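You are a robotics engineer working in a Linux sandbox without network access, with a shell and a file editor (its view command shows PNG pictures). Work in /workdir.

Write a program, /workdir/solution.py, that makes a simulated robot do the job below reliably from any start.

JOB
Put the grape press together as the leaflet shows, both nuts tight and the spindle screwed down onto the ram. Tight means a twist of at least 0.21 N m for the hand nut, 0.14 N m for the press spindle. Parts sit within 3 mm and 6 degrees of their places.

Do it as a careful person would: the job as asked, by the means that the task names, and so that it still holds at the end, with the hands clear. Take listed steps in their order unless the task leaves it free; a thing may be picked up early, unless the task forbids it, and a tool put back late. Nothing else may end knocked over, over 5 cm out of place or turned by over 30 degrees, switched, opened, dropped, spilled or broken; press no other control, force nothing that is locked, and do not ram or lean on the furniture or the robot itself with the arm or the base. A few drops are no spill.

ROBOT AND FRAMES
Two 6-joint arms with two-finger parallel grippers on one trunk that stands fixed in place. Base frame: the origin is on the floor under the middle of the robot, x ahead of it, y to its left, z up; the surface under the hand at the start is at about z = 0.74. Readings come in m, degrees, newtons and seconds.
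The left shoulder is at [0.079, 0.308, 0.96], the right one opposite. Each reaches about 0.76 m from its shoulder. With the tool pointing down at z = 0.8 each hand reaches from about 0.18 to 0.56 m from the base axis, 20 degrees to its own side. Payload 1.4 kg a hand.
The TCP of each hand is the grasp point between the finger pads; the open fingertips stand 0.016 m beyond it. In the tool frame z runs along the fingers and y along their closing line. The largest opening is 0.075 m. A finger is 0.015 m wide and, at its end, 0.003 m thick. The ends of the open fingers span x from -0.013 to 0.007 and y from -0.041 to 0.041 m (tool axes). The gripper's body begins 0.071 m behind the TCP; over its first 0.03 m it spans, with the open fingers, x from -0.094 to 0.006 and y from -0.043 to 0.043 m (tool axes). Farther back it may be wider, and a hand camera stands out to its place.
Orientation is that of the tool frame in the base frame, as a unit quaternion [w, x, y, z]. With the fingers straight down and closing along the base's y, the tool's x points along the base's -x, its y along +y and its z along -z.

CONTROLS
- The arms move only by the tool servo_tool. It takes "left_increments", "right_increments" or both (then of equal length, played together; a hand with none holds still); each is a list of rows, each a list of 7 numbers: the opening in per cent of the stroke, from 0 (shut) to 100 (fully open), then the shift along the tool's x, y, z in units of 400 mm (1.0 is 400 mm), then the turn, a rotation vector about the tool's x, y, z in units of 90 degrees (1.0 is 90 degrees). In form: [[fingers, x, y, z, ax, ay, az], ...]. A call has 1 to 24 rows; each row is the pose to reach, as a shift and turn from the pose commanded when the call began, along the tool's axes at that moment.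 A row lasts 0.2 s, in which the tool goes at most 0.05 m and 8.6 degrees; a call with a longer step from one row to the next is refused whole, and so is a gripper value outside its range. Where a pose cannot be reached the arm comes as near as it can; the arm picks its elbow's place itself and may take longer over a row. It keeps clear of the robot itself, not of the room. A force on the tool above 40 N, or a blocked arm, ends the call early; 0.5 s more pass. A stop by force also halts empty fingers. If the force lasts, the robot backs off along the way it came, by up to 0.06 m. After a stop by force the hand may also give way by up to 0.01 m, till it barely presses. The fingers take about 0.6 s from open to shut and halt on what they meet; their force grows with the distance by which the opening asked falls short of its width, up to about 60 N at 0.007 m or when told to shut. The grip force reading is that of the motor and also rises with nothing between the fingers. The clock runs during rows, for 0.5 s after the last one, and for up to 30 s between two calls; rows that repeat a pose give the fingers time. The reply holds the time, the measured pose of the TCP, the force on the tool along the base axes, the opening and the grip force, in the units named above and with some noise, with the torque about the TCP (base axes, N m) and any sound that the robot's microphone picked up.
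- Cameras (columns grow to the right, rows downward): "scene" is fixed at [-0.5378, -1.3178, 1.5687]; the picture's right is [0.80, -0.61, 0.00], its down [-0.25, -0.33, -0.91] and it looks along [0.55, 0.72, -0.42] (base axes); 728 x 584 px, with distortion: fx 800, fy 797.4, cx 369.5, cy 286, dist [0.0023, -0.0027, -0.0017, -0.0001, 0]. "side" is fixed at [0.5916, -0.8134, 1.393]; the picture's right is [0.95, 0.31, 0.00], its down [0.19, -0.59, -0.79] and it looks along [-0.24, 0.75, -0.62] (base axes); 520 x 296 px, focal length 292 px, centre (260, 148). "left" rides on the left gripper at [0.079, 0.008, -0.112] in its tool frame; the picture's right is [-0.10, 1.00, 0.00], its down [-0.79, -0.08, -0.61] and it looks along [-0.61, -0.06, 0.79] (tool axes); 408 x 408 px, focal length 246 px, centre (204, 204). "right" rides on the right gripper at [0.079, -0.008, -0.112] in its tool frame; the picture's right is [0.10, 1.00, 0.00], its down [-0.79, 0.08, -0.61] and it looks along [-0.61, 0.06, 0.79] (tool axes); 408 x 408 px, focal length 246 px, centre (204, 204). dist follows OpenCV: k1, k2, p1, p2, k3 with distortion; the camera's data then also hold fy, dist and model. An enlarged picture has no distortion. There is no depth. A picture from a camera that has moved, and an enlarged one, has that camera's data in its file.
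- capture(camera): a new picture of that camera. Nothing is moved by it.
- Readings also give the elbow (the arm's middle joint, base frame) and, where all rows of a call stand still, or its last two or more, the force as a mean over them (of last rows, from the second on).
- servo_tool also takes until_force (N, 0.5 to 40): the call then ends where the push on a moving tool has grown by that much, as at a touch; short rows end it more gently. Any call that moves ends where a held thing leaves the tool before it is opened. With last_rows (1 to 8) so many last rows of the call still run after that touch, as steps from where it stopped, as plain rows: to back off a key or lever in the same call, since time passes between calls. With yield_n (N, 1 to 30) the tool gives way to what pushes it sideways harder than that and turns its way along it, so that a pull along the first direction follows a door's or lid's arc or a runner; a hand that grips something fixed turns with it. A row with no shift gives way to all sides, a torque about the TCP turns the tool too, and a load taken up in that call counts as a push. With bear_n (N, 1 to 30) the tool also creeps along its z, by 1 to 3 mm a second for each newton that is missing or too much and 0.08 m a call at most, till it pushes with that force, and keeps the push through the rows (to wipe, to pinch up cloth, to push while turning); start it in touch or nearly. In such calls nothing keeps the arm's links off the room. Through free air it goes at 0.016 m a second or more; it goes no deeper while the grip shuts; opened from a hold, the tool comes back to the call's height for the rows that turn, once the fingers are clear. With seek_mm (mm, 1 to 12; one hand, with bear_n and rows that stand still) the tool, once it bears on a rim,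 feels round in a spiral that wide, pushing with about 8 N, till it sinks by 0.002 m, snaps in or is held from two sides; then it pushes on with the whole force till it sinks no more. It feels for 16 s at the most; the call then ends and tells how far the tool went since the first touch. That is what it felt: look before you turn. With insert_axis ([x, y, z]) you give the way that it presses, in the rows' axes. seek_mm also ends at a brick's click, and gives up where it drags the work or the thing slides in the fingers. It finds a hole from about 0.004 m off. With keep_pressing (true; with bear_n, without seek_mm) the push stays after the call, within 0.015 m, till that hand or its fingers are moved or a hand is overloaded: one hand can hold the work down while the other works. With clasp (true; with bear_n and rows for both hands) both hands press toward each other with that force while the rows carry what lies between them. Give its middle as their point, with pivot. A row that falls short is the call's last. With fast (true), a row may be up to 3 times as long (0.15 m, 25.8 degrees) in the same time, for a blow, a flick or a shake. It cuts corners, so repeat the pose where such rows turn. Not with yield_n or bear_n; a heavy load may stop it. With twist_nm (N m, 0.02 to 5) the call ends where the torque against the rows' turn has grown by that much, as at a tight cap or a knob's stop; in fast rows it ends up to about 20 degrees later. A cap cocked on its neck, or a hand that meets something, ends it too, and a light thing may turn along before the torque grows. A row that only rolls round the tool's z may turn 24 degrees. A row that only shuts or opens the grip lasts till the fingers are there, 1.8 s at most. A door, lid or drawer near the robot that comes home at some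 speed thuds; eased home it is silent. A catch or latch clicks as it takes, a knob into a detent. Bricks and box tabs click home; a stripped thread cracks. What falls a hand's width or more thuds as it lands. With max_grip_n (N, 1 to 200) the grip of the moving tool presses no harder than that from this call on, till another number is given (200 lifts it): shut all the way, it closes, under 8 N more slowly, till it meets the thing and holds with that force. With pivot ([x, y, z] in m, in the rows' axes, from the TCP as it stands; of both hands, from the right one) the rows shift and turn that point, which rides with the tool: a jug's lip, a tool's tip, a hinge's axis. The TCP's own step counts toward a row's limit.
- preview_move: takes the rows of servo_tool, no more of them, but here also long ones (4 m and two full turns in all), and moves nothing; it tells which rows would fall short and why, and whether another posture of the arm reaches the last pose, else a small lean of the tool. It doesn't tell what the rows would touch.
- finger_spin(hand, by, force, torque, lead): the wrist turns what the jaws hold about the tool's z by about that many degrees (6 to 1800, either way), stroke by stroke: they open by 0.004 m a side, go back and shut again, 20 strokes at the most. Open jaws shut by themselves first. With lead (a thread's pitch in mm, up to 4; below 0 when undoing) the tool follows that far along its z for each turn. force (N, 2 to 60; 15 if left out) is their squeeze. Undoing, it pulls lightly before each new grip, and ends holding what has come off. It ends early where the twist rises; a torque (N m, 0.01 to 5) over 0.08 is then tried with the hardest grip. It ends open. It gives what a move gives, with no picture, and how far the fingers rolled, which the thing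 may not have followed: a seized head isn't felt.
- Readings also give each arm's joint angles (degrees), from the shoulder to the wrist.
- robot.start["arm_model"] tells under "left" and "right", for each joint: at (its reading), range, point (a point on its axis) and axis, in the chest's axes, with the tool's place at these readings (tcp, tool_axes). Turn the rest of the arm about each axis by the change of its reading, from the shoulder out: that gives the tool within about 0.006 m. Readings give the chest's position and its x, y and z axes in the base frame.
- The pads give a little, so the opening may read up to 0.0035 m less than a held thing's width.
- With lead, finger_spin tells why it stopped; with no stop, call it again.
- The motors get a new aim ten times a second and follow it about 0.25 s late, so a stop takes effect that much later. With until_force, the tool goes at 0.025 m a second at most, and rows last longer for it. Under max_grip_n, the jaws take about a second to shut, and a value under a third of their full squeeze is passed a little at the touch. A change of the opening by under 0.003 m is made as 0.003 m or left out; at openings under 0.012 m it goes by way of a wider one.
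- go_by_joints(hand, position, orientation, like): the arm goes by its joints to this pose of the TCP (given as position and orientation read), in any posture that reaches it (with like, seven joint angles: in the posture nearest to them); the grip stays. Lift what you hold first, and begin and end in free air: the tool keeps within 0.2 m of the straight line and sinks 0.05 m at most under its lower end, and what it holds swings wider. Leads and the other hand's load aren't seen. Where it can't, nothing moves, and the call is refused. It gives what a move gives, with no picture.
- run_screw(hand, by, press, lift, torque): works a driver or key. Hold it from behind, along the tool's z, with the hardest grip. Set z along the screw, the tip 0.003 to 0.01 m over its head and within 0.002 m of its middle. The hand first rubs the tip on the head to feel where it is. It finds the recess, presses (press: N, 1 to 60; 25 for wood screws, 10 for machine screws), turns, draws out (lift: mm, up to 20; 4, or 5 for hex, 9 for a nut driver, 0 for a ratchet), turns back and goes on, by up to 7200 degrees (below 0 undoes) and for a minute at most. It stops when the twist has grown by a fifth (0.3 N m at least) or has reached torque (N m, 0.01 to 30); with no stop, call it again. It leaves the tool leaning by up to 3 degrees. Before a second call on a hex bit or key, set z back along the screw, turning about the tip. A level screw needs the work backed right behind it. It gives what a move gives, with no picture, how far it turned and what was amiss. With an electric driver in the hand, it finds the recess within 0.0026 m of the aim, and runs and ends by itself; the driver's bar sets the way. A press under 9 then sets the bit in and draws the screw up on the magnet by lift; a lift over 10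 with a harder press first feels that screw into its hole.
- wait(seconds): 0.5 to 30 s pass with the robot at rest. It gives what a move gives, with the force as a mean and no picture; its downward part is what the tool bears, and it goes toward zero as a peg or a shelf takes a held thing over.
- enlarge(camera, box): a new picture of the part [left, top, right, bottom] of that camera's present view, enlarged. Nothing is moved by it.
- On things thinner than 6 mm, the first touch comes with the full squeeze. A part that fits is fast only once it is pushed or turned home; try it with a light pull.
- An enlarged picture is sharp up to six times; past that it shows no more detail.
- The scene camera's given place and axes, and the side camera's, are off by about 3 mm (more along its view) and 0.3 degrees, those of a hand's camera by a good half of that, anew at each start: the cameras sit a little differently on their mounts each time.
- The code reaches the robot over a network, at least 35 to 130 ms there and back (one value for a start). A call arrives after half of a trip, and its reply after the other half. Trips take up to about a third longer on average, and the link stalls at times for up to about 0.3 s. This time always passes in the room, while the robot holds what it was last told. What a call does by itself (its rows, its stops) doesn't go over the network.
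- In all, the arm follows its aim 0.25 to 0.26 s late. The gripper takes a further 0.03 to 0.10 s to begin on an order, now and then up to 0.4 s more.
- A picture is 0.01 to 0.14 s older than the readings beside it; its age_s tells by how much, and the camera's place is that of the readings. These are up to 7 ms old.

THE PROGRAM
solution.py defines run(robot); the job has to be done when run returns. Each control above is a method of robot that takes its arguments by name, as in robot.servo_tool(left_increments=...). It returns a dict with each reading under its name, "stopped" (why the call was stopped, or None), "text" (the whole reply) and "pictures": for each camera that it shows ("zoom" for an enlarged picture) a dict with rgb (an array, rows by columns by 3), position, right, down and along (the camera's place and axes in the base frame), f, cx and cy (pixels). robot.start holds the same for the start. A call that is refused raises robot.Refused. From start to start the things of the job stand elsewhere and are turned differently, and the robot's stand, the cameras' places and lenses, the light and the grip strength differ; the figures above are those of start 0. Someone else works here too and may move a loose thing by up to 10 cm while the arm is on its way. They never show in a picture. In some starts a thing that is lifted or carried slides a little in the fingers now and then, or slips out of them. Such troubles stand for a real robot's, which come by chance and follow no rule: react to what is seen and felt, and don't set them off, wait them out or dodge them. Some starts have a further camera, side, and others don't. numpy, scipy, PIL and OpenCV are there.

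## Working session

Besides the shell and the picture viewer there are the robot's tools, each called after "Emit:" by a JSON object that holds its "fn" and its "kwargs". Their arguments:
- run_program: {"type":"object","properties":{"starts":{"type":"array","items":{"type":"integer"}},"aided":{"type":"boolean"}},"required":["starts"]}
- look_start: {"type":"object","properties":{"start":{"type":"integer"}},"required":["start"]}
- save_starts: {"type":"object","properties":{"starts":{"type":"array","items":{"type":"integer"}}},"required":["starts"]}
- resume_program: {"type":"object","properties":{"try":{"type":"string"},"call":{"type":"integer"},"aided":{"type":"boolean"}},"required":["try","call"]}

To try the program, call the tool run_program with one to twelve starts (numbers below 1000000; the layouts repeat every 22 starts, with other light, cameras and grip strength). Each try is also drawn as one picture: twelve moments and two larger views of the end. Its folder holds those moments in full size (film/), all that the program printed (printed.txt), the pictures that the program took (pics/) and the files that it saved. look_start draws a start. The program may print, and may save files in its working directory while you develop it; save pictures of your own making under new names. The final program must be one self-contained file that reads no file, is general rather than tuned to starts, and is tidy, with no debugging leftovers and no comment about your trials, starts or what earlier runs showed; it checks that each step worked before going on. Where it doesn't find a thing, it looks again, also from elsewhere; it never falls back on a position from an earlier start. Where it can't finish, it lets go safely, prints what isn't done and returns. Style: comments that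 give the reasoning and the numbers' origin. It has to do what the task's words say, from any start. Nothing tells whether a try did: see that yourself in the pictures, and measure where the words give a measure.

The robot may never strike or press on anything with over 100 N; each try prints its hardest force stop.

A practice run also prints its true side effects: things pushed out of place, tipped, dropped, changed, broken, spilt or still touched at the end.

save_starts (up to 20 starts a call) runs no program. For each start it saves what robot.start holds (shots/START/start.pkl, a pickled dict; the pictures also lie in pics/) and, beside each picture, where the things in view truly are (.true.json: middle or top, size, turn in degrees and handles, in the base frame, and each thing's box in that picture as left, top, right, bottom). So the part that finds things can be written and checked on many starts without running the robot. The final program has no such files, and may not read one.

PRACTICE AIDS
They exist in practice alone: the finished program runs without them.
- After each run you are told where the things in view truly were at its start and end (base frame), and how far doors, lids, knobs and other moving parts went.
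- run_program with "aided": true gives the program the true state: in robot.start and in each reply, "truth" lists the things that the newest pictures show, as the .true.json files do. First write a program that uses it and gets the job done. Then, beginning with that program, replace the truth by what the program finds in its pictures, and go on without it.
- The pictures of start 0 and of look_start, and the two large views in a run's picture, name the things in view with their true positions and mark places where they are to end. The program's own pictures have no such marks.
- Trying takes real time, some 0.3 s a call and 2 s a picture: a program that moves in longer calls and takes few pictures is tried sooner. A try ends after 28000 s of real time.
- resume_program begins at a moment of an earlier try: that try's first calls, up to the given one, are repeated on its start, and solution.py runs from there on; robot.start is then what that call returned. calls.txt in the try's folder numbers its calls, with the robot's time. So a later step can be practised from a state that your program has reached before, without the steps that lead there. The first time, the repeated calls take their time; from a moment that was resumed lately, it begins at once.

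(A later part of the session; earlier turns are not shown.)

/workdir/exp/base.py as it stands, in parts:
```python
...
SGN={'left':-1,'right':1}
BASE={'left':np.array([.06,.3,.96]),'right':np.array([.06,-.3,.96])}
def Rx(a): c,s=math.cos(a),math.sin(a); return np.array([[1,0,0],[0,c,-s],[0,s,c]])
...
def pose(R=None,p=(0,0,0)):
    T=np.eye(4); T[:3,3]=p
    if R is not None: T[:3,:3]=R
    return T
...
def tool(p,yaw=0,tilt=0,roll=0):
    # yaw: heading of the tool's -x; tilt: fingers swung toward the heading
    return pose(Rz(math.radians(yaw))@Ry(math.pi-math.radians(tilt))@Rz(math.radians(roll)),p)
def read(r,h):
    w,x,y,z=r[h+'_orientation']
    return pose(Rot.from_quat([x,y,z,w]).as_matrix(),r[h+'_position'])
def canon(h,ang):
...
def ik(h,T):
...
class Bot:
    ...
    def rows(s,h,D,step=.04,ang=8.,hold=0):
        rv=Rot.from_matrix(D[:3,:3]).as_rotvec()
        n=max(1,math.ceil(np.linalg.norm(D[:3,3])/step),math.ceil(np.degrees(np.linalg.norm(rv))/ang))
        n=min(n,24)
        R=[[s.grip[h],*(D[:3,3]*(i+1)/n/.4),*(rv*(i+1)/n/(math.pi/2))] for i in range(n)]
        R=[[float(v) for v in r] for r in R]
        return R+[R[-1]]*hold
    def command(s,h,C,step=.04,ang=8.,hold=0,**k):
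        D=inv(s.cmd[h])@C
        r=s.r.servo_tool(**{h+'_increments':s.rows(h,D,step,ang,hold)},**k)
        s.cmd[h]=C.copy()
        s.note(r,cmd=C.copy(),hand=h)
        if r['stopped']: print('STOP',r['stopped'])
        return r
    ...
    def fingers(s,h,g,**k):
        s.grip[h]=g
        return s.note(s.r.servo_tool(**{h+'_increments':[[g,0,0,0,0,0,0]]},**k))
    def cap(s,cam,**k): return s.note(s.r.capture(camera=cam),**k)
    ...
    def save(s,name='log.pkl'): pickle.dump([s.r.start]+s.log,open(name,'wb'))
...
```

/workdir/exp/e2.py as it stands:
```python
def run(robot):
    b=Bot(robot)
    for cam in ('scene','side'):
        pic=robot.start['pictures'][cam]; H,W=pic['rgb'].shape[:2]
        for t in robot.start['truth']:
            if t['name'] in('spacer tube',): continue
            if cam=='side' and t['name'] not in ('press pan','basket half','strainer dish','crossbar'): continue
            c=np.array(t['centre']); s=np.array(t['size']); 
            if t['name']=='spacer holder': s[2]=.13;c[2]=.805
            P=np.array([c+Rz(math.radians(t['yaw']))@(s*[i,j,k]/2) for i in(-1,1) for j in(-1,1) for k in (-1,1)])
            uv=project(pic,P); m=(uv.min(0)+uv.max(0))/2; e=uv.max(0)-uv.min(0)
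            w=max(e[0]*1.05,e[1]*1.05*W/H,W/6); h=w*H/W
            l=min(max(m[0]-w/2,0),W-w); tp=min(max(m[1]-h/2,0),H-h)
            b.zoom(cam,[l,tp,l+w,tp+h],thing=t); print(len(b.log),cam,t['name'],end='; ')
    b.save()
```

View /workdir/mine/m.png

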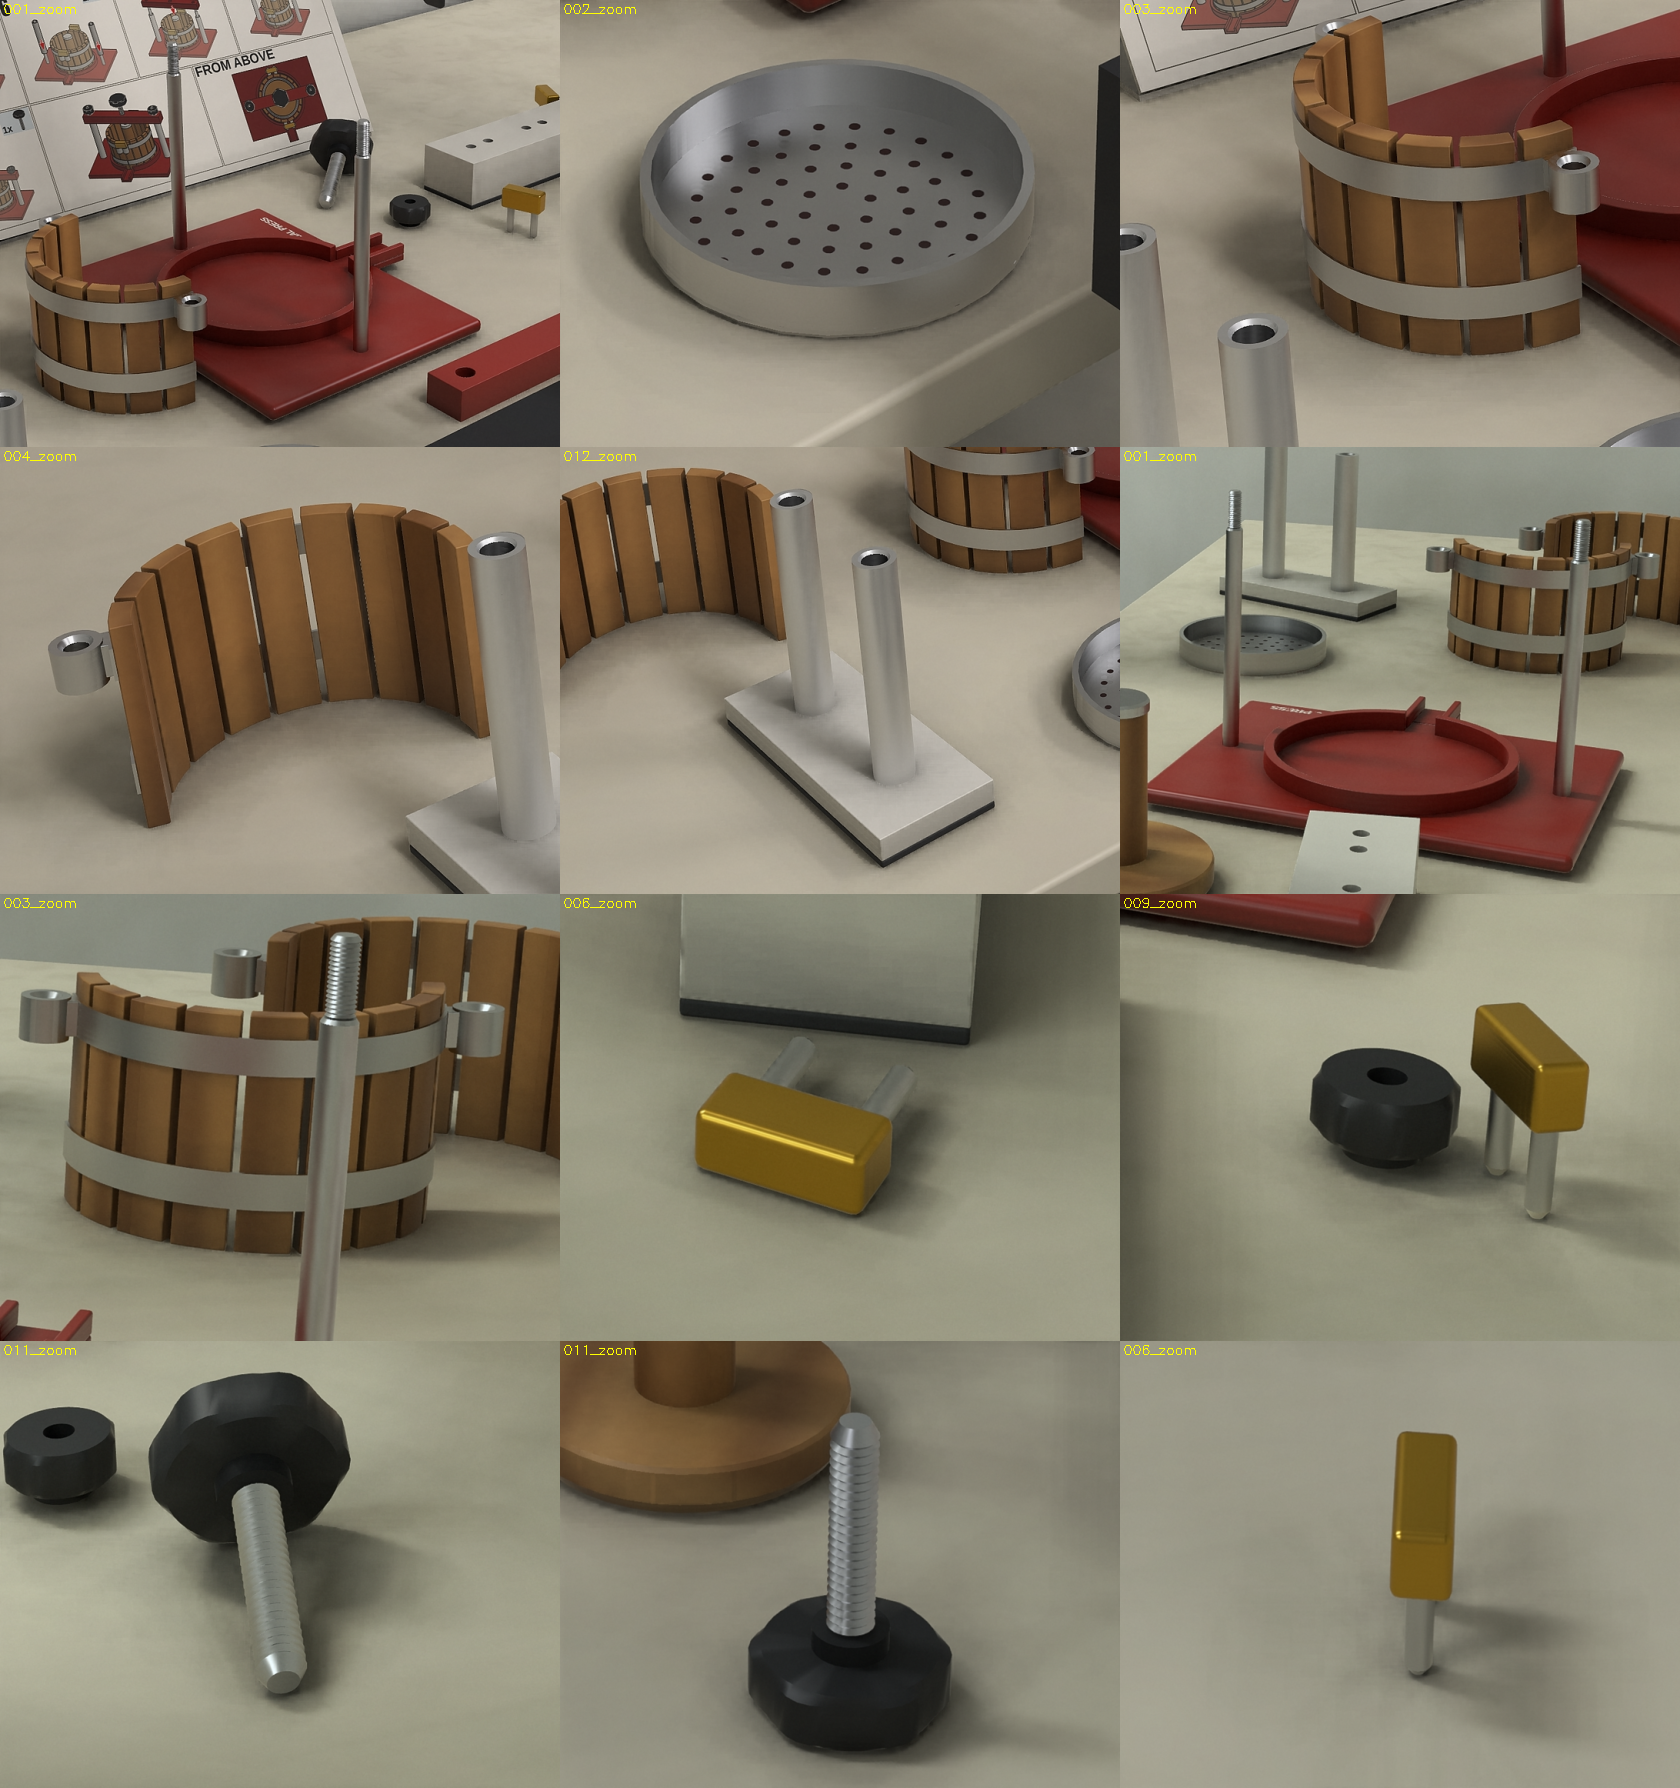

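```bash
mkdir -p /workdir/src; cd /workdir; cat > src/a_math.py <<'E'
import itertools
import math

import cv2
import numpy as np
from scipy.spatial import ConvexHull

# ---------------------------------------------------------------------------
# Poses: 4 x 4 matrices, metres and radians unless a name says otherwise
# ---------------------------------------------------------------------------
MM = 0.001
DEG = math.pi / 180
X, Y, Z = np.eye(3)


def unit(v):
    v = np.asarray(v, float)
    return v / np.maximum(np.linalg.norm(v, axis=-1, keepdims=True), 1e-12)


def norm(v):
    return float(np.linalg.norm(v))


def wrap(angle):
    return (angle + math.pi) % math.tau - math.pi


def shift(x=0.0, y=0.0, z=0.0):
    T = np.eye(4)
    T[:3, 3] = x, y, z
    return T


def turn(vector, about=None):
    """The turn by a rotation vector, about the origin or about a given point."""
    T = np.eye(4)
    T[:3, :3] = cv2.Rodrigues(np.asarray(vector, float))[0]
    if about is not None:
        T[:3, 3] = about - T[:3, :3] @ about
    return T


def turn_of(T):
    """The rotation vector of a pose."""
    R = T[:3, :3]
    v = np.array([R[2, 1] - R[1, 2], R[0, 2] - R[2, 0], R[1, 0] - R[0, 1]]) / 2
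    if norm(v) < 1e-3 and np.trace(R) < 0:
        return cv2.Rodrigues(np.ascontiguousarray(R))[0].ravel()
    return unit(v) * math.atan2(norm(v), (np.trace(R) - 1) / 2)


def inv(T):
    U = np.eye(4)
    U[:3, :3] = T[:3, :3].T
    U[:3, 3] = -T[:3, :3].T @ T[:3, 3]
    return U


def apply(T, points):
    return np.asarray(points, float) @ T[:3, :3].T + T[:3, 3]


def nudged(T, step):
    """T shifted by step[:3] and turned about its own origin by step[3:], both along the base axes."""
    return shift(*step[:3]) @ turn(step[3:], T[:3, 3]) @ T


def gap(A, B):
    """The step that nudges A onto B."""
    return np.r_[B[:3, 3] - A[:3, 3], turn_of(B @ inv(A))]


def placed(x, y, z, yaw=0.0):
    return shift(x, y, z) @ turn(Z * yaw)


def yaw_of(T):
    return math.atan2(T[1, 0], T[0, 0])


def swing(a, b):
    """The shortest rotation vector that takes direction a to direction b."""
    c = np.cross(a, b)
    return unit(c) * math.atan2(norm(c), np.dot(a, b))
E
cat > exp/vis0.py <<'E'
# shape measuring tool
import sys; sys.path.insert(0,'/workdir/src')
from a_math import *
import pickle,glob
np.set_printoptions(precision=2,suppress=True,linewidth=170)
class Shape:
    def __init__(s,step=2.0): s.rows=[]; s.solids=[]; s.step=step
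    def add(s,p,t,a,b,r=0,side=0,L=1):
        n=len(p); B=lambda v:np.broadcast_to(v,(n,3))
        s.rows.append(np.c_[p,B(t),B(a),B(b),np.full(n,r),np.full(n,side),np.full(n,L/n)])
    def line(s,p,q,a,b,r=0,side=0,n=None):
        p,q=np.array(p,float),np.array(q,float); L=norm(q-p); n=n or 12
        s.add(p+(q-p)*((np.arange(n)+.5)/n)[:,None],unit(q-p),a,b,r,side,L)
    def circle(s,c,rad,a,b,a0=0,a1=360,r=0,n=48):
        t=(a0+(a1-a0)*(np.arange(n)+.5)/n)*DEG; e=np.c_[np.cos(t),np.sin(t),0*t]
        s.add(c+rad*e,np.cross(Z,e),e*a[0]+Z*a[1],e*b[0]+Z*b[1],r,0,rad*(a1-a0)*DEG)
    def hull(s,pts): s.solids.append(np.array(pts,float))
    def cyl(s,x,y,rad,z0,z1,top=True,bot=True,solid=True,n=48):
        for sd in(-1,1): s.line((x,y,z0),(x,y,z1),0*Z,0*Z,rad,sd)
        if top: s.circle((x,y,z1),rad,(1,0),(0,1),n=n)
        if bot: s.circle((x,y,z0),rad,(1,0),(0,-1),n=n)
        if solid: s.hull([(x+rad*math.cos(t),y+rad*math.sin(t),z) for t in np.arange(16)*math.tau/16 for z in(z0,z1)])
    def wall(s,r0,r1,z0,z1,a0=0,a1=360,n=24):
        A=np.linspace(a0,a1,n+1)*DEG
        for u,v in zip(A,A[1:]): s.hull([(r*math.cos(t),r*math.sin(t),z) for t in(u,v) for r in(r0/math.cos((v-u)/2),r1) for z in(z0,z1)])
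    def box(s,lo,hi,r=0,n=12):
        lo,hi=np.array(lo,float)+r,np.array(hi,float)-r; E=np.eye(3)
        for k in range(3):
            i,j=(k+1)%3,(k+2)%3
            for a in(0,1):
                for b in(0,1):
                    p=lo.copy();p[i]=(lo,hi)[a][i];p[j]=(lo,hi)[b][j];q=p.copy();q[k]=hi[k]
                    s.line(p,q,E[i]*(2*a-1),E[j]*(2*b-1),r,n=n)
        s.hull(list(itertools.product(*zip(lo-r*.4,hi+r*.4))))
    def done(s):
        s.E=np.vstack(s.rows); return s
def visible(shape,eye):
    E=shape.E; p,t,a,b,r,side=E[:,:3],E[:,3:6],E[:,6:9],E[:,9:12],E[:,12],E[:,13]
    v=unit(eye-p); fa,fb=(a*v).sum(1),(b*v).sum(1); m=unit(np.cross(t,v))
    sg=np.where(side!=0,side,np.sign((m*(a+b)).sum(1))); m=m*sg[:,None]
    ok=np.where(side!=0,True,np.where(r>0,fa*fb<0,np.maximum(fa,fb)>.05))
    q=p+m*r[:,None]; o=q+np.where((r>0)[:,None],m,a+b)*.4; d=eye-o
    for pts in shape.solids:
        H=ConvexHull(pts).equations; num=-(o@H[:,:3].T+H[:,3]); den=d@H[:,:3].T
        with np.errstate(all='ignore'): tt=num/den
        t0=np.where(den<0,tt,0).max(1); t1=np.where(den>=0,tt,1).min(1); ok&=~(t0<t1)
    return ok,m
class View:
    def __init__(s,pic):
        s.T=np.eye(4); R=np.array([pic['right'],pic['down'],pic['along']]).T; u,_,v=np.linalg.svd(R); s.T[:3,:3]=u@v; s.T[:3,3]=np.array(pic['position'])*1000
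        s.f,s.c=pic['f'],np.array([pic['cx'],pic['cy']])-.5; s.rgb=np.ascontiguousarray(pic['rgb'])
        s.im=cv2.GaussianBlur(np.log(s.rgb.astype('f4')+20),(0,0),.8)
    def proj(s,P):
        q=apply(inv(s.T),P); return s.c+s.f*q[:,:2]/q[:,2:]
    def edges(s,uv,n,L):
        k=np.arange(-L-1,L+1.01,.5); t=n[:,::-1]*[1,-1]; G=0
        for o in(-1.5,0,1.5):
            m=(uv[:,None]+n[:,None]*k[:,None]+o*t[:,None]).astype('f4'); G=G+cv2.remap(s.im,m[...,0],m[...,1],cv2.INTER_LINEAR,borderMode=cv2.BORDER_REPLICATE)/3
        g=np.linalg.norm(G[:,2:]-G[:,:-2],axis=2); k=k[1:-1]
        pk=(g[:,1:-1]>=g[:,2:])&(g[:,1:-1]>g[:,:-2]); sc=np.minimum(g[:,1:-1],.12)*pk*np.exp(-.5*(k[1:-1]/(L*.6))**2)
        i=sc.argmax(1)+1; r=np.arange(len(i)); a,b,c=g[r,i-1],g[r,i],g[r,i+1]
        return k[i]+.25*(a-c)/np.minimum(a-2*b+c,-1e-6),np.clip((b-.015)/.06,0,1)*(sc.max(1)>0)
def outline(shape,view,P):
    eye=apply(inv(P),view.T[:3,3]); ok,m=visible(shape,eye); return ok,m
def pts(shape,view,P,m):
    q=shape.E[:,:3]+m*shape.E[:,12:13]; uv=view.proj(apply(P,q)); return uv
def draw(shape,view,P,name=None):
    ok,m=outline(shape,view,P); uv=pts(shape,view,P,m)[ok]; im=view.rgb[...,::-1].copy()
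    for u in uv: cv2.circle(im,tuple((u*16).round().astype(int)),12,(0,255,0),-1,cv2.LINE_AA,4)
    if name: cv2.imwrite(name,im)
    return im
def normals(shape,view,P,m):
    q=shape.E[:,:3]+m*shape.E[:,12:13]; uv=view.proj(apply(P,q)); t=view.proj(apply(P,q+shape.E[:,3:6]*.1))-uv
    return uv,unit(t)[:,::-1]*[1,-1],np.linalg.norm(t,axis=1)*10*shape.E[:,14]
def coarse(shape,view,P,L=40):
    ok,m=outline(shape,view,P); uv,n,w=normals(shape,view,P,m); uv,n,w=uv[ok],n[ok],np.minimum(w[ok],15)
    im=cv2.GaussianBlur(view.im,(0,0),1.2); gx=cv2.Sobel(im,-1,1,0)/8; gy=cv2.Sobel(im,-1,0,1)/8; S=np.zeros((2*L+1,2*L+1)); M={}
    for u,nn,ww in zip(uv,n,w):
        k=int(round(math.atan2(nn[1],nn[0])/math.pi*12))%12
        if k not in M:
            c,s_=math.cos(k*math.pi/12),math.sin(k*math.pi/12)
            g=np.linalg.norm(gx*c+gy*s_,axis=2)-np.linalg.norm(gx*s_-gy*c,axis=2)*1.5
            M[k]=np.pad(cv2.GaussianBlur(np.clip(g,0,.03).astype('f4'),(0,0),1.5),L)
        x,y=u.round().astype(int)
        if 0<=x<im.shape[1] and 0<=y<im.shape[0]: S+=ww*M[k][y:y+2*L+1,x:x+2*L+1]
    y,x=np.unravel_index(S.argmax(),S.shape); z=apply(inv(view.T),P[:3,3])[2]
    return shift(*(view.T[:3,:2]@[x-L,y-L]*z/view.f))@P
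def fit(build,par,free,views,Ps,sig=(4,4,4,.008,.008,.012),Ls=(10,8,6,4,4,3,3,2,2),psig=2.0):
    par=dict(par); P0=[p.copy() for p in Ps]; Ps=list(Ps); p0=dict(par); nf=len(free)
    for L in Ls:
        sh=build(**par); alts=[build(**{**par,k:par[k]+.05}) for k in free]
        H=np.zeros((nf+6*len(Ps),)*2); g=np.zeros(len(H))
        for i,k in enumerate(free): H[i,i]+=1/psig**2; g[i]+=(p0[k]-par[k])/psig**2
        rs=[]
        for j,(v,P) in enumerate(zip(views,Ps)):
            ok,m=outline(sh,v,P); uv,n,w=normals(sh,v,P,m)
            ok&=(uv>3).all(1)&(uv<np.array(v.rgb.shape[1::-1])-4).all(1)
            d,s=v.edges(uv[ok],n[ok],L); w=np.minimum(w[ok]/8,1)*s/(1+(d/(L*.4))**2)
            J=np.zeros((ok.sum(),len(H)))
            for i,a in enumerate(alts): J[:,i]=((pts(a,v,P,m)-uv)*n).sum(1)[ok]/.05
            for i in range(6):
                e=np.zeros(6); e[i]=.01 if i<3 else 1e-4; J[:,nf+6*j+i]=((pts(sh,v,nudged(P,e),m)-uv)*n).sum(1)[ok]/e[i]
            H+=J.T@(J*w[:,None]); g+=J.T@(w*d); ix=np.arange(6)+nf+6*j; H[ix,ix]+=1/np.square(sig); g[ix]+=gap(P,P0[j])/np.square(sig)
            rs.append(np.sqrt((w*d*d).sum()/w.sum()))
        x=np.linalg.solve(H,g)
        for i,k in enumerate(free): par[k]+=x[i]
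        Ps=[nudged(P,x[nf+6*j:nf+6*j+6]) for j,P in enumerate(Ps)]
    sd=np.sqrt(np.diag(np.linalg.inv(H)))
    print(' '.join(f'{k}={par[k]:.2f}({sd[i]:.2f})' for i,k in enumerate(free)),'rms',np.array(rs))
    return par,Ps
def load(name,runs='runs/006_*'):
    out=[]
    for f in sorted(glob.glob('/workdir/'+runs+'/log.pkl')):
        for r in pickle.load(open(f,'rb'))[1:]:
            if 'thing' in r and r['thing']['name']==name: out.append((View(r['pictures']['zoom']),r['thing'],r['cam']))
    return out
def base_pose(t,off=(0,0,0)):
    return placed(t['centre'][0]*1000,t['centre'][1]*1000,t['foot_top_z'][0]*1000,t['yaw']*DEG)@shift(*off)
def sheet(ims,name,cols=3,size=600):
    ims=[cv2.resize(i,None,fx=size/i.shape[1],fy=size/i.shape[1],interpolation=cv2.INTER_AREA) for i in ims]; H=max(i.shape[0] for i in ims)
    ims=[cv2.copyMakeBorder(i,0,H-i.shape[0],0,size-i.shape[1],0) for i in ims]
    while len(ims)%cols: ims.append(ims[0]*0)
    cv2.imwrite(name,np.vstack([np.hstack(ims[i:i+cols]) for i in range(0,len(ims),cols)]))
E
cat > exp/m_pan.py <<'E'
from vis0 import *
def pan(hx=122,hy=92,th=10,br=3,ri=65,ro=71,rh=22,rod=93,rr=6,sh=147,tr=4,top=170,sw=12,sl=116):
    s=Shape(); s.box((-hx,-hy,0),(hx,hy,th),br,n=30)
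    s.circle((0,0,rh),ro,(1,0),(0,1),-78,258,n=90); s.circle((0,0,rh),ri,(-1,0),(0,1),-78,258,n=90)
    s.circle((0,0,th),ro,(1,0),(1,0),-78,258,n=90); s.circle((0,0,th),ri,(-1,0),(-1,0),-78,258,n=90)
    s.wall(ri,ro,th,rh,-80,260)
    for x in(-rod,rod): s.cyl(x,0,rr,th,sh,n=16); s.cyl(x,0,tr,sh,top,bot=False,n=16)
    for k in(-1,1): s.box((k*sw-2,-sl,th),(k*sw+2,-ro,rh))
    return s.done()
if __name__=='__main__':
    D=load('press pan'); V=[d[0] for d in D]; par={k:v for k,v in zip(pan.__code__.co_varnames,pan.__defaults__)}
    Ps=[coarse(pan(),v,base_pose(t,(0,12,0))) for v,t,_ in D]
    par,Ps=fit(pan,par,[k for k in par if k not in('hx',)],V,Ps,psig=4)
    for P,d in zip(Ps,D): print(gap(base_pose(d[1]),P)*[1,1,1,57,57,57],apply(inv(base_pose(d[1])),P[:3,3]))
    sheet([draw(pan(**par),v,P) for v,P in zip(V,Ps)][:4],'/workdir/mine/m.png',2,728)
E
cd exp; python3 m_pan.py
```

```text
hy=90.11(0.11) th=9.51(0.15) br=2.25(0.29) ri=70.22(0.11) ro=70.45(0.11) rh=21.12(0.12) rod=94.48(0.13) rr=4.80(0.06) sh=146.55(0.23) tr=3.48(0.08) top=167.80(0.26) sw=11.53(0.09) sl=117.76(0.27) rms [0.59 0.55 0.53 0.57 0.53 0.54]
[ -5.69 -13.13   2.61   0.44   0.    -0.15] [ 4.29 13.65  2.61]
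[  0.02 -11.12   1.19  -1.01   0.24   0.57] [-1.19 11.05  1.19]
[17.27  3.81 -0.44  0.41 -0.41 -0.04] [-3.81 17.27 -0.44]
[11.42 -1.58  3.49  1.    0.38  0.36] [ 1.58 11.42  3.49]
[ 0.4   9.88  6.61 -0.03 -0.52  0.42] [0.4  9.88 6.61]
[-0.   16.55  3.08  1.04 -0.19 -0.08] [-0.   16.55  3.08]
```

View /workdir/mine/m.png

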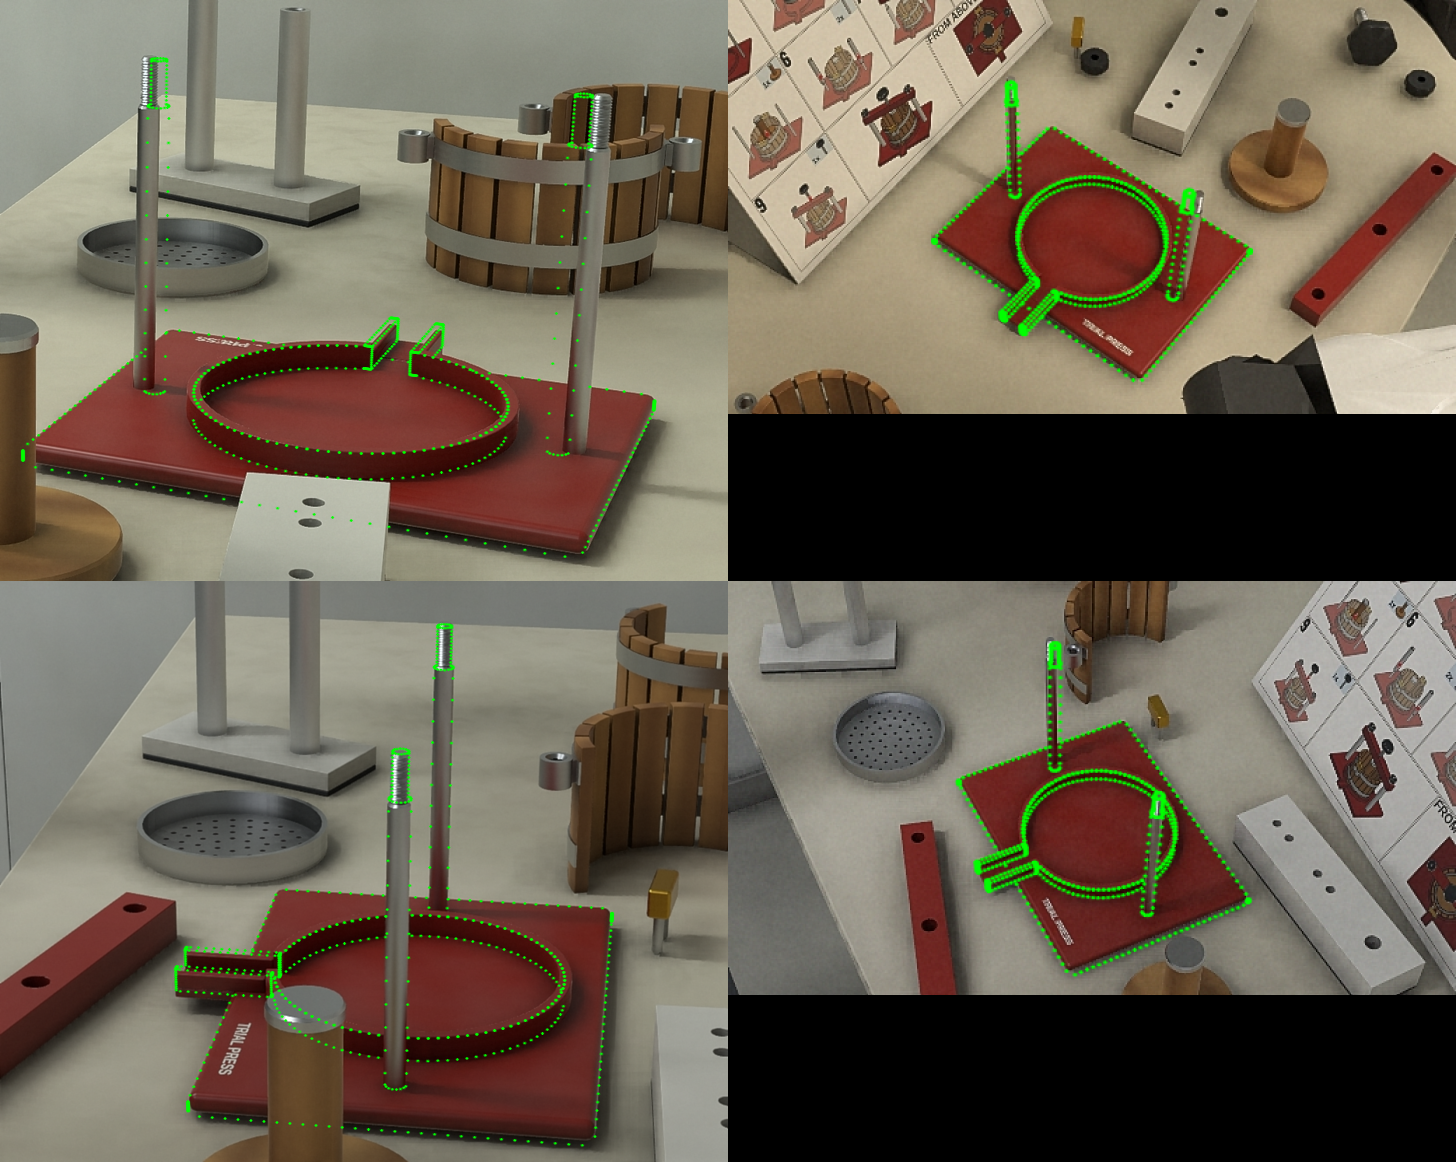

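```bash
cd /workdir/exp; cat > m_pan.py <<'E'
from vis0 import *
def pan(hx=122,hy=90,z0=1.5,th=10,br=2.5,ri=68,ro=74,rh=21,rod=100,rr=5,sh=147,tr=3.8,top=169.5,sw=11.5,sl=118):
    s=Shape(); s.box((-hx,-hy,z0),(hx,hy,th),br,n=30)
    s.circle((0,0,rh),ro,(1,0),(0,1),-78,258,n=90); s.circle((0,0,rh),ri,(-1,0),(0,1),-78,258,n=90)
    s.circle((0,0,th),ro,(1,0),(1,0),-78,258,n=90); s.circle((0,0,th),ri,(-1,0),(-1,0),-78,258,n=90)
    s.wall(ri,ro,th,rh,-80,260)
    for x in(-rod,rod): s.cyl(x,0,rr,th,sh,n=16); s.cyl(x,0,tr,sh,top,bot=False,n=16)
    for k in(-1,1): s.box((k*sw-2,-sl,th),(k*sw+2,-ro,rh),n=5)
    return s.done()
def defaults(f): return dict(zip(f.__code__.co_varnames,f.__defaults__))
if __name__=='__main__':
    D=load('press pan'); V=[d[0] for d in D]; par=defaults(pan)
    Ps=[coarse(pan(),v,base_pose(t,(0,14,0))) for v,t,_ in D]
    par,Ps=fit(pan,par,[],V,Ps,psig=4,Ls=(8,6,4))
    par,Ps=fit(pan,par,[k for k in par if k not in('rod',)],V,Ps,psig=4,Ls=(4,4,3,3,2,2,2,2,2))
    for P,d in zip(Ps,D): print(gap(base_pose(d[1],(0,14,0)),P)*[1,1,1,57,57,57])
    sheet([draw(pan(**par),v,P) for v,P in zip(V,Ps)][::2],'/workdir/mine/m.png',2,728)
E
python3 m_pan.py
cat > m_parts.py <<'E'
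from vis0 import *
from m_pan import defaults
def dish(ro=55,ri=51.5,h=17,fl=3):
    s=Shape(); s.cyl(0,0,ro,0,h,solid=False,n=90); s.circle((0,0,h),ri,(-1,0),(0,1),n=90); s.circle((0,0,fl),ri,(-1,0),(-1,0),n=90); s.wall(ri,ro,0,h); s.cyl(0,0,ri,0,fl-.5,False,False); s.rows=s.rows[:-2]
    return s.done()
def half(ri=57,ro=63.5,h=85,g=1.1,hr=65,h1=12,h2=24,h3=66,h4=78,ex=9,ey=77,er=7.5,e0=64,e1=79,cs=5.3,end=1.1):
    s=Shape()
    for k in range(9):
        a0,a1=-90+20*k+(end if k==0 else g),-70+20*k-(end if k==8 else g)
        for z,u in((0,-1),(h,1)):
            s.circle((0,0,z),ro,(1,0),(0,u),a0,a1,n=6); s.circle((0,0,z),ri,(-1,0),(0,u),a0,a1,n=6)
        s.wall(ri,ro,0,h,a0,a1,2)
        for a,sg in((a0,-1),(a1,1)):
            e=np.array([math.cos(a*DEG),math.sin(a*DEG),0]); t=np.cross(Z,e)*sg
            s.line(e*ri,e*ri+Z*h,-e,t,n=8); s.line(e*ro,e*ro+Z*h,e,t,n=8); s.line(e*ri+Z*h,e*ro+Z*h,Z,t,n=2)
    for z0,z1 in((h1,h2),(h3,h4)):
        s.circle((0,0,z0),hr,(1,0),(0,-1),-88,88); s.circle((0,0,z1),hr,(1,0),(0,1),-88,88); s.wall(ro-.5,hr,z0,z1,-89,89,18)
    for y in(-ey,ey): s.cyl(ex,y,er,e0,e1,n=32); s.circle((ex,y,e1),cs,(0,1),(0,1),n=24)
    return s.done()
def staple(hx=16,hy=6,z0=24,z1=38,br=1.3,lx=9,lr=2.6):
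    s=Shape(); s.box((-hx,-hy,z0),(hx,hy,z1),br)
    for x in(-lx,lx):
        s.cyl(x,0,lr,2.5,z0,False,False); s.circle((x,0,0),1.2,(1,0),(0,-1),n=10)
    return s.done()
def ram(R=49,h=14,sr=14,c0=94,cr=15,top=100):
    s=Shape(); s.circle((0,0,h-2),R-2,(1,0),(0,1),r=2,n=90); s.circle((0,0,2),R-2,(1,0),(0,-1),r=2,n=90); s.cyl(0,0,R,2,h-2,False,False); s.cyl(0,0,sr,h,c0,False,True); s.cyl(0,0,cr,c0,top)
    return s.done()
def bar(hx=118,hy=15,h=22,hole=100,hr=6,cr=7):
    s=Shape(); s.box((-hx,-hy,0),(hx,hy,h),n=20)
    for x,r in((-hole,hr),(hole,hr),(0,cr)): s.circle((x,0,h),r,(0,1),(0,1),n=20)
    return s.done()
def nut(R=15.3,z0=4,h=18,hr=4.2,cr=8):
    s=Shape(); s.cyl(0,0,R,z0,h); s.circle((0,0,h),hr,(0,1),(0,1),n=24); s.cyl(0,0,cr,0,z0,top=False)
    return s.done()
def spindle(R=24,z0=66,h=82,cr=9,c0=60,sr=6,ch=4,tr=3.8):
    s=Shape(); s.cyl(0,0,R,z0,h); s.cyl(0,0,cr,c0,z0,top=False); s.cyl(0,0,sr,ch,c0,False,False); s.circle((0,0,0),tr,(1,-1),(0,-1),n=20)
    return s.done()
def tubes(d=35,ro=9.5,ri=7,z0=16,z1=129,hx=30,hy=70,b0=3):
    s=Shape(); s.box((-hx,-hy,b0),(hx,hy,z0))
    for y in(-d,d): s.cyl(0,y,ro,z0,z1,n=32); s.circle((0,y,z1),ri,(0,1),(0,1),n=24)
    return s.done()
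def holder(hx=105,hy=27.5,h=40,b0=3,a=-70,b=-10,l=9,r=4,c=60,R=7):
    s=Shape(); s.box((-hx,-hy,b0),(hx,hy,h))
    for x,q in((a-l,r),(a+l,r),(b-l,r),(b+l,r),(c,R)): s.circle((x,0,h),q,(0,1),(0,1),n=20)
    return s.done()
ims=[]
def go(name,f,fixed=(),off=(0,0,0),pose=None,show=2,sig=(4,4,4,.008,.008,.012),keep=lambda t:True,Ls=(12,10,8,6,5,4,3,3,3,2,2)):
    D=[d for d in load(name) if keep(d[1])]; V=[d[0] for d in D]; par=defaults(f)
    Ps=[coarse(f(),v,pose(t) if pose else base_pose(t,off),70) for v,t,_ in D]
    print(name); par,Ps=fit(f,par,[k for k in par if k not in fixed],V,Ps,psig=2,sig=sig,Ls=Ls)
    ims.extend([draw(f(**par),v,P) for v,P,d in zip(V,Ps,D) if d[2]=='scene'][-show:]); return par,Ps,D
if __name__=='__main__':
    go('strainer dish',dish,('ro',),show=1)
    go('basket half',half,('h',),(-32,0,0),Ls=(8,6,5,4,3,3,3,2,2))
    go('brass staple',staple,keep=lambda t:t['tilt']==0,show=1,sig=(4,4,4,.01,.01,.02))
    go('press ram',ram,('top',),show=1); go('crossbar',bar,('hx',),show=1); go('hand nut',nut,show=1)
    go('spacer holder',tubes,('d',),show=1); go('press parts holder',holder,('hx',),show=1)
    sheet(ims,'/workdir/mine/m.png',3,540)
E
time python3 m_parts.py
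```

```text
 rms [1.15 0.5  1.13 0.56 1.14 0.51]
hx=122.51(0.14) hy=90.29(0.12) z0=1.04(1.24) th=10.94(1.24) br=5.65(0.28) ri=67.81(0.08) ro=73.90(0.08) rh=22.61(1.24) rr=4.91(0.04) sh=146.86(1.23) tr=3.85(0.06) top=169.12(1.23) sw=11.68(0.11) sl=117.69(0.24) rms [0.38 0.34 0.45 0.36 0.35 0.31]
[-2.79 -3.29  4.06 -0.    0.23  0.47]
[ 2.28 -1.77 -2.48 -0.33 -0.35  0.85]
[ 3.17  2.94  0.06  0.18 -0.42  0.1 ]
[-1.09  3.09 -0.01  0.38  0.06 -0.09]
[ 2.9  -4.76  5.65 -0.18 -0.17 -0.57]
[ 0.48  5.44  2.43  0.34  0.04 -0.2 ]
strainer dish
ri=51.88(0.04) h=17.20(0.05) fl=3.22(0.07) rms [0.35 0.79 0.27 0.43 0.38 0.42]
basket half
ri=57.35(0.03) ro=65.19(0.04) g=1.38(0.01) hr=66.30(0.05) h1=12.75(0.13) h2=28.16(0.14) h3=63.99(0.04) h4=77.16(0.04) ex=9.92(0.06) ey=76.83(0.05) er=8.50(0.03) e0=62.01(0.05) e1=78.27(0.03) cs=5.70(0.06) end=1.47(0.07) rms [0.4  0.44 0.35 0.39 0.44 0.46 0.34 0.38 0.42 0.38 0.31 0.4 ]
brass staple
hx=15.93(0.11) hy=5.93(0.03) z0=22.72(0.17) z1=38.69(0.18) br=2.15(0.20) lx=9.74(0.08) lr=2.75(0.02) rms [0.24 0.3  0.2  0.22 0.27]
press ram
R=48.92(0.07) h=16.16(0.11) sr=14.98(0.04) c0=93.45(0.07) cr=15.01(0.06) rms [0.48 0.49 0.44]
crossbar
hy=14.78(0.03) h=21.59(0.05) hole=100.22(0.08) hr=6.05(0.05) cr=6.84(0.06) rms [0.29 0.18 0.34 0.22 0.26 0.19]
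hand nut
R=14.37(0.04) z0=3.43(0.19) h=18.00(0.19) hr=4.31(0.04) cr=8.40(0.30) rms [0.52 0.55 0.51 0.52 0.48 0.59]
spacer holder
ro=9.47(0.03) ri=6.70(0.10) z0=15.33(1.04) z1=128.52(1.03) hx=29.85(0.07) hy=69.82(0.09) b0=3.79(1.04) rms [0.35 0.29 0.23]
press parts holder
hy=27.44(0.09) h=39.30(1.27) b0=3.71(1.29) a=-69.80(0.18) b=-10.35(0.38) l=9.75(0.13) r=4.08(0.09) c=63.40(0.39) R=3.02(0.27) rms [0.27 0.25]
real	0m9.687s
user	0m11.432s
sys	0m0.523s
```

View /workdir/mine/m.png

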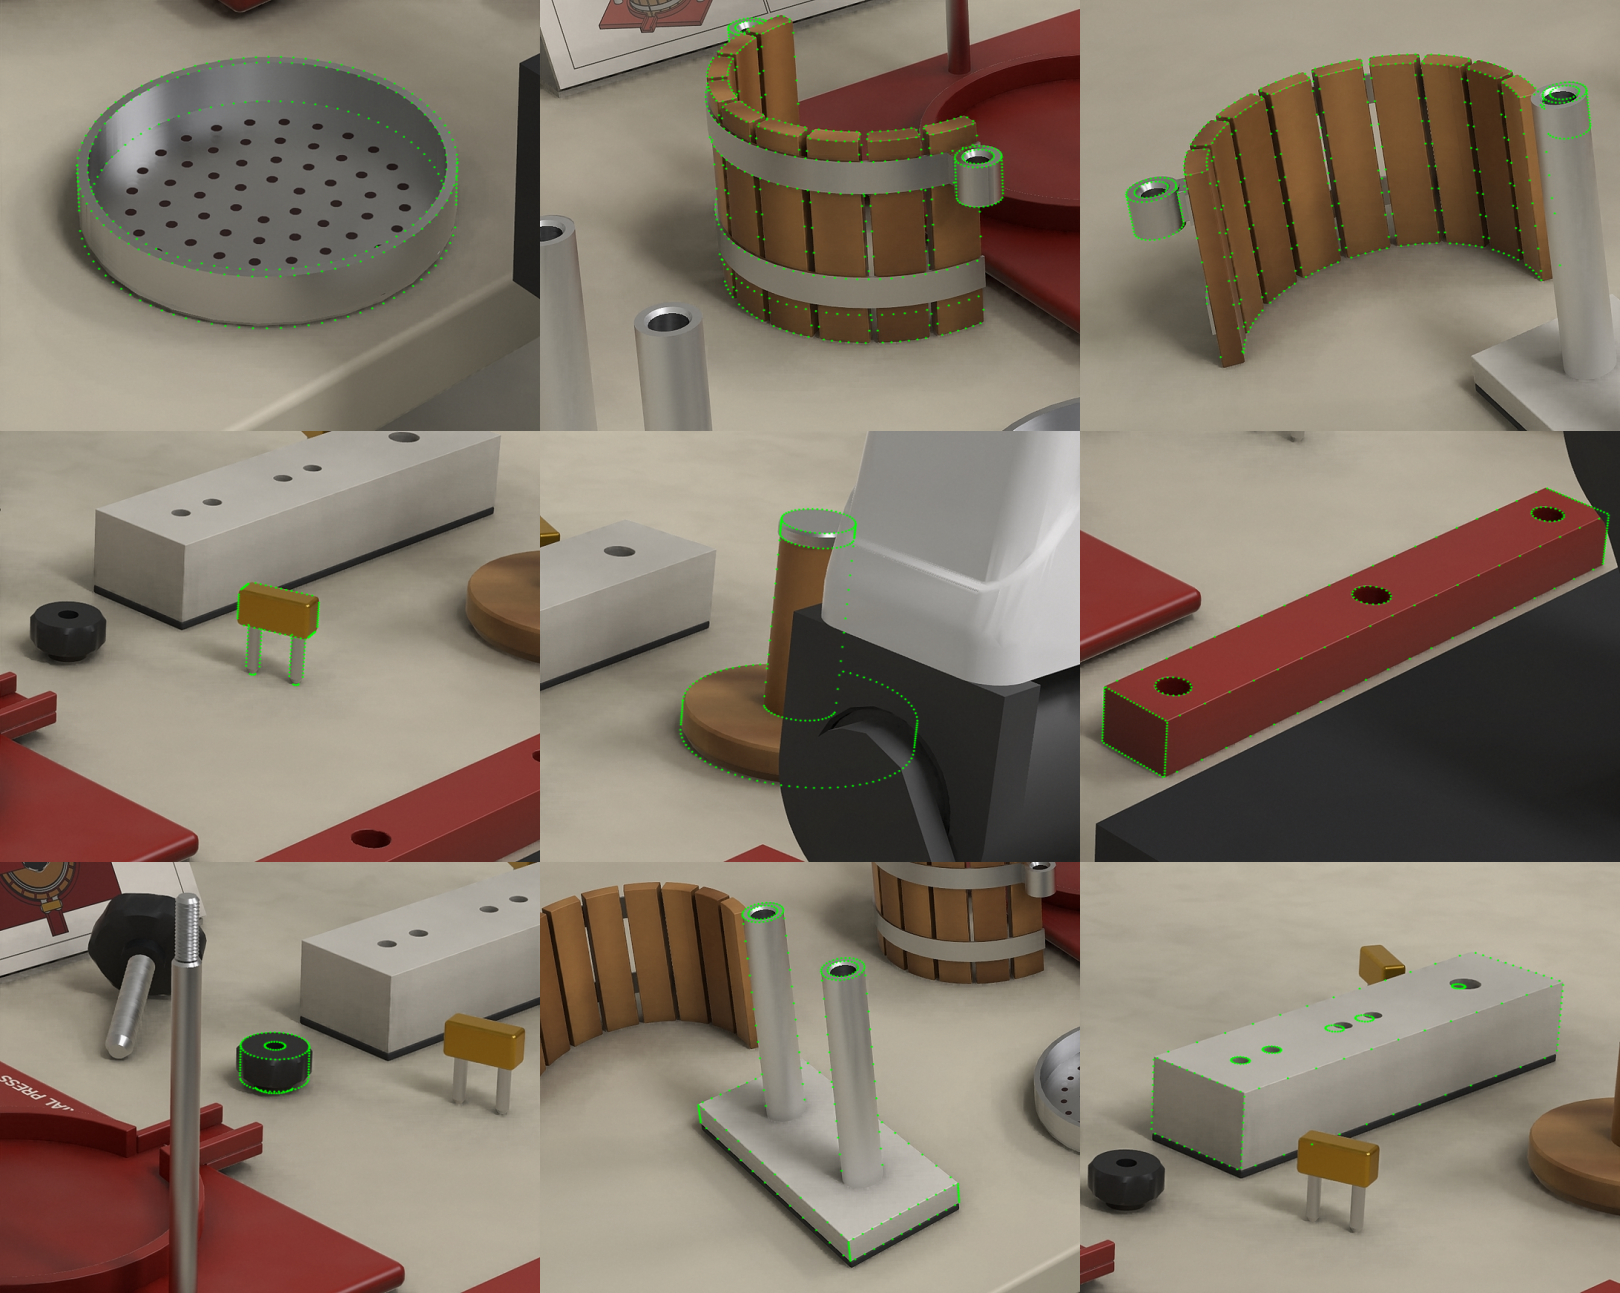

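```bash
cd /workdir; cat > exp/e3.py <<'E'
def run(robot):
    b=Bot(robot); rng=np.random.default_rng(1)
    t=[t for t in robot.start['truth'] if t['name']=='press pan'][0]; c=np.array(t['centre']); c[2]=.76
    home={h:b.T(h) for h in SGN}
    b.command('right',tool([.25,-.42,1.0],-30,0)); b.command('left',tool([.25,.42,1.0],30,0))
    for h in SGN:
        n=0; prev=b.T(h)
        head=math.degrees(math.atan2(*(c-BASE[h])[1::-1]))
        for it in range(20000):
            T=tool([rng.uniform(.2,.55),rng.uniform(-.25,.25)+c[1],rng.uniform(.95,1.05)],head+rng.uniform(-100,100),rng.uniform(-30,30))
            T[:3,:3]=T[:3,:3]@Rx(rng.uniform(-.3,.3))
            q=ik(h,T)
            if q is None or abs(q[3])>1.5 or abs(q[5])>1.9 or q[2]<.3: continue
            d=T[:3,:3].T@(c-T[:3,3])-[.079,0,-.112]; a=math.degrees(math.atan2(-d[0],d[2]))
            if not(14<a<27 and abs(d[1]/d[2])<.3): continue
            if Rot.from_matrix(T[:3,:3]@prev[:3,:3].T).magnitude()>1.2: continue
            ok=True
            for u in np.linspace(0,1,8):
                U=pose(prev[:3,:3]@Rot.from_rotvec(u*Rot.from_matrix(prev[:3,:3].T@T[:3,:3]).as_rotvec()).as_matrix(),prev[:3,3]*(1-u)+u*T[:3,3]); qq=ik(h,U)
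                ok&=qq is not None and abs(qq[3])<1.53 and abs(qq[5])<2
            if not ok: continue
            b.command(h,T); b.cap(h,pan=t,h=h); prev=T; n+=1
            if n==22: break
        for g in (70,40,15,0,100):
            b.fingers(h,g); b.cap(h,grip=g,h=h)
        b.command(h,tool([.25,-.42*SGN[h],1.0],-30*SGN[h],0))
    b.save()
E
cat exp/base.py exp/e3.py > solution.py
```

```text
(no output)
```

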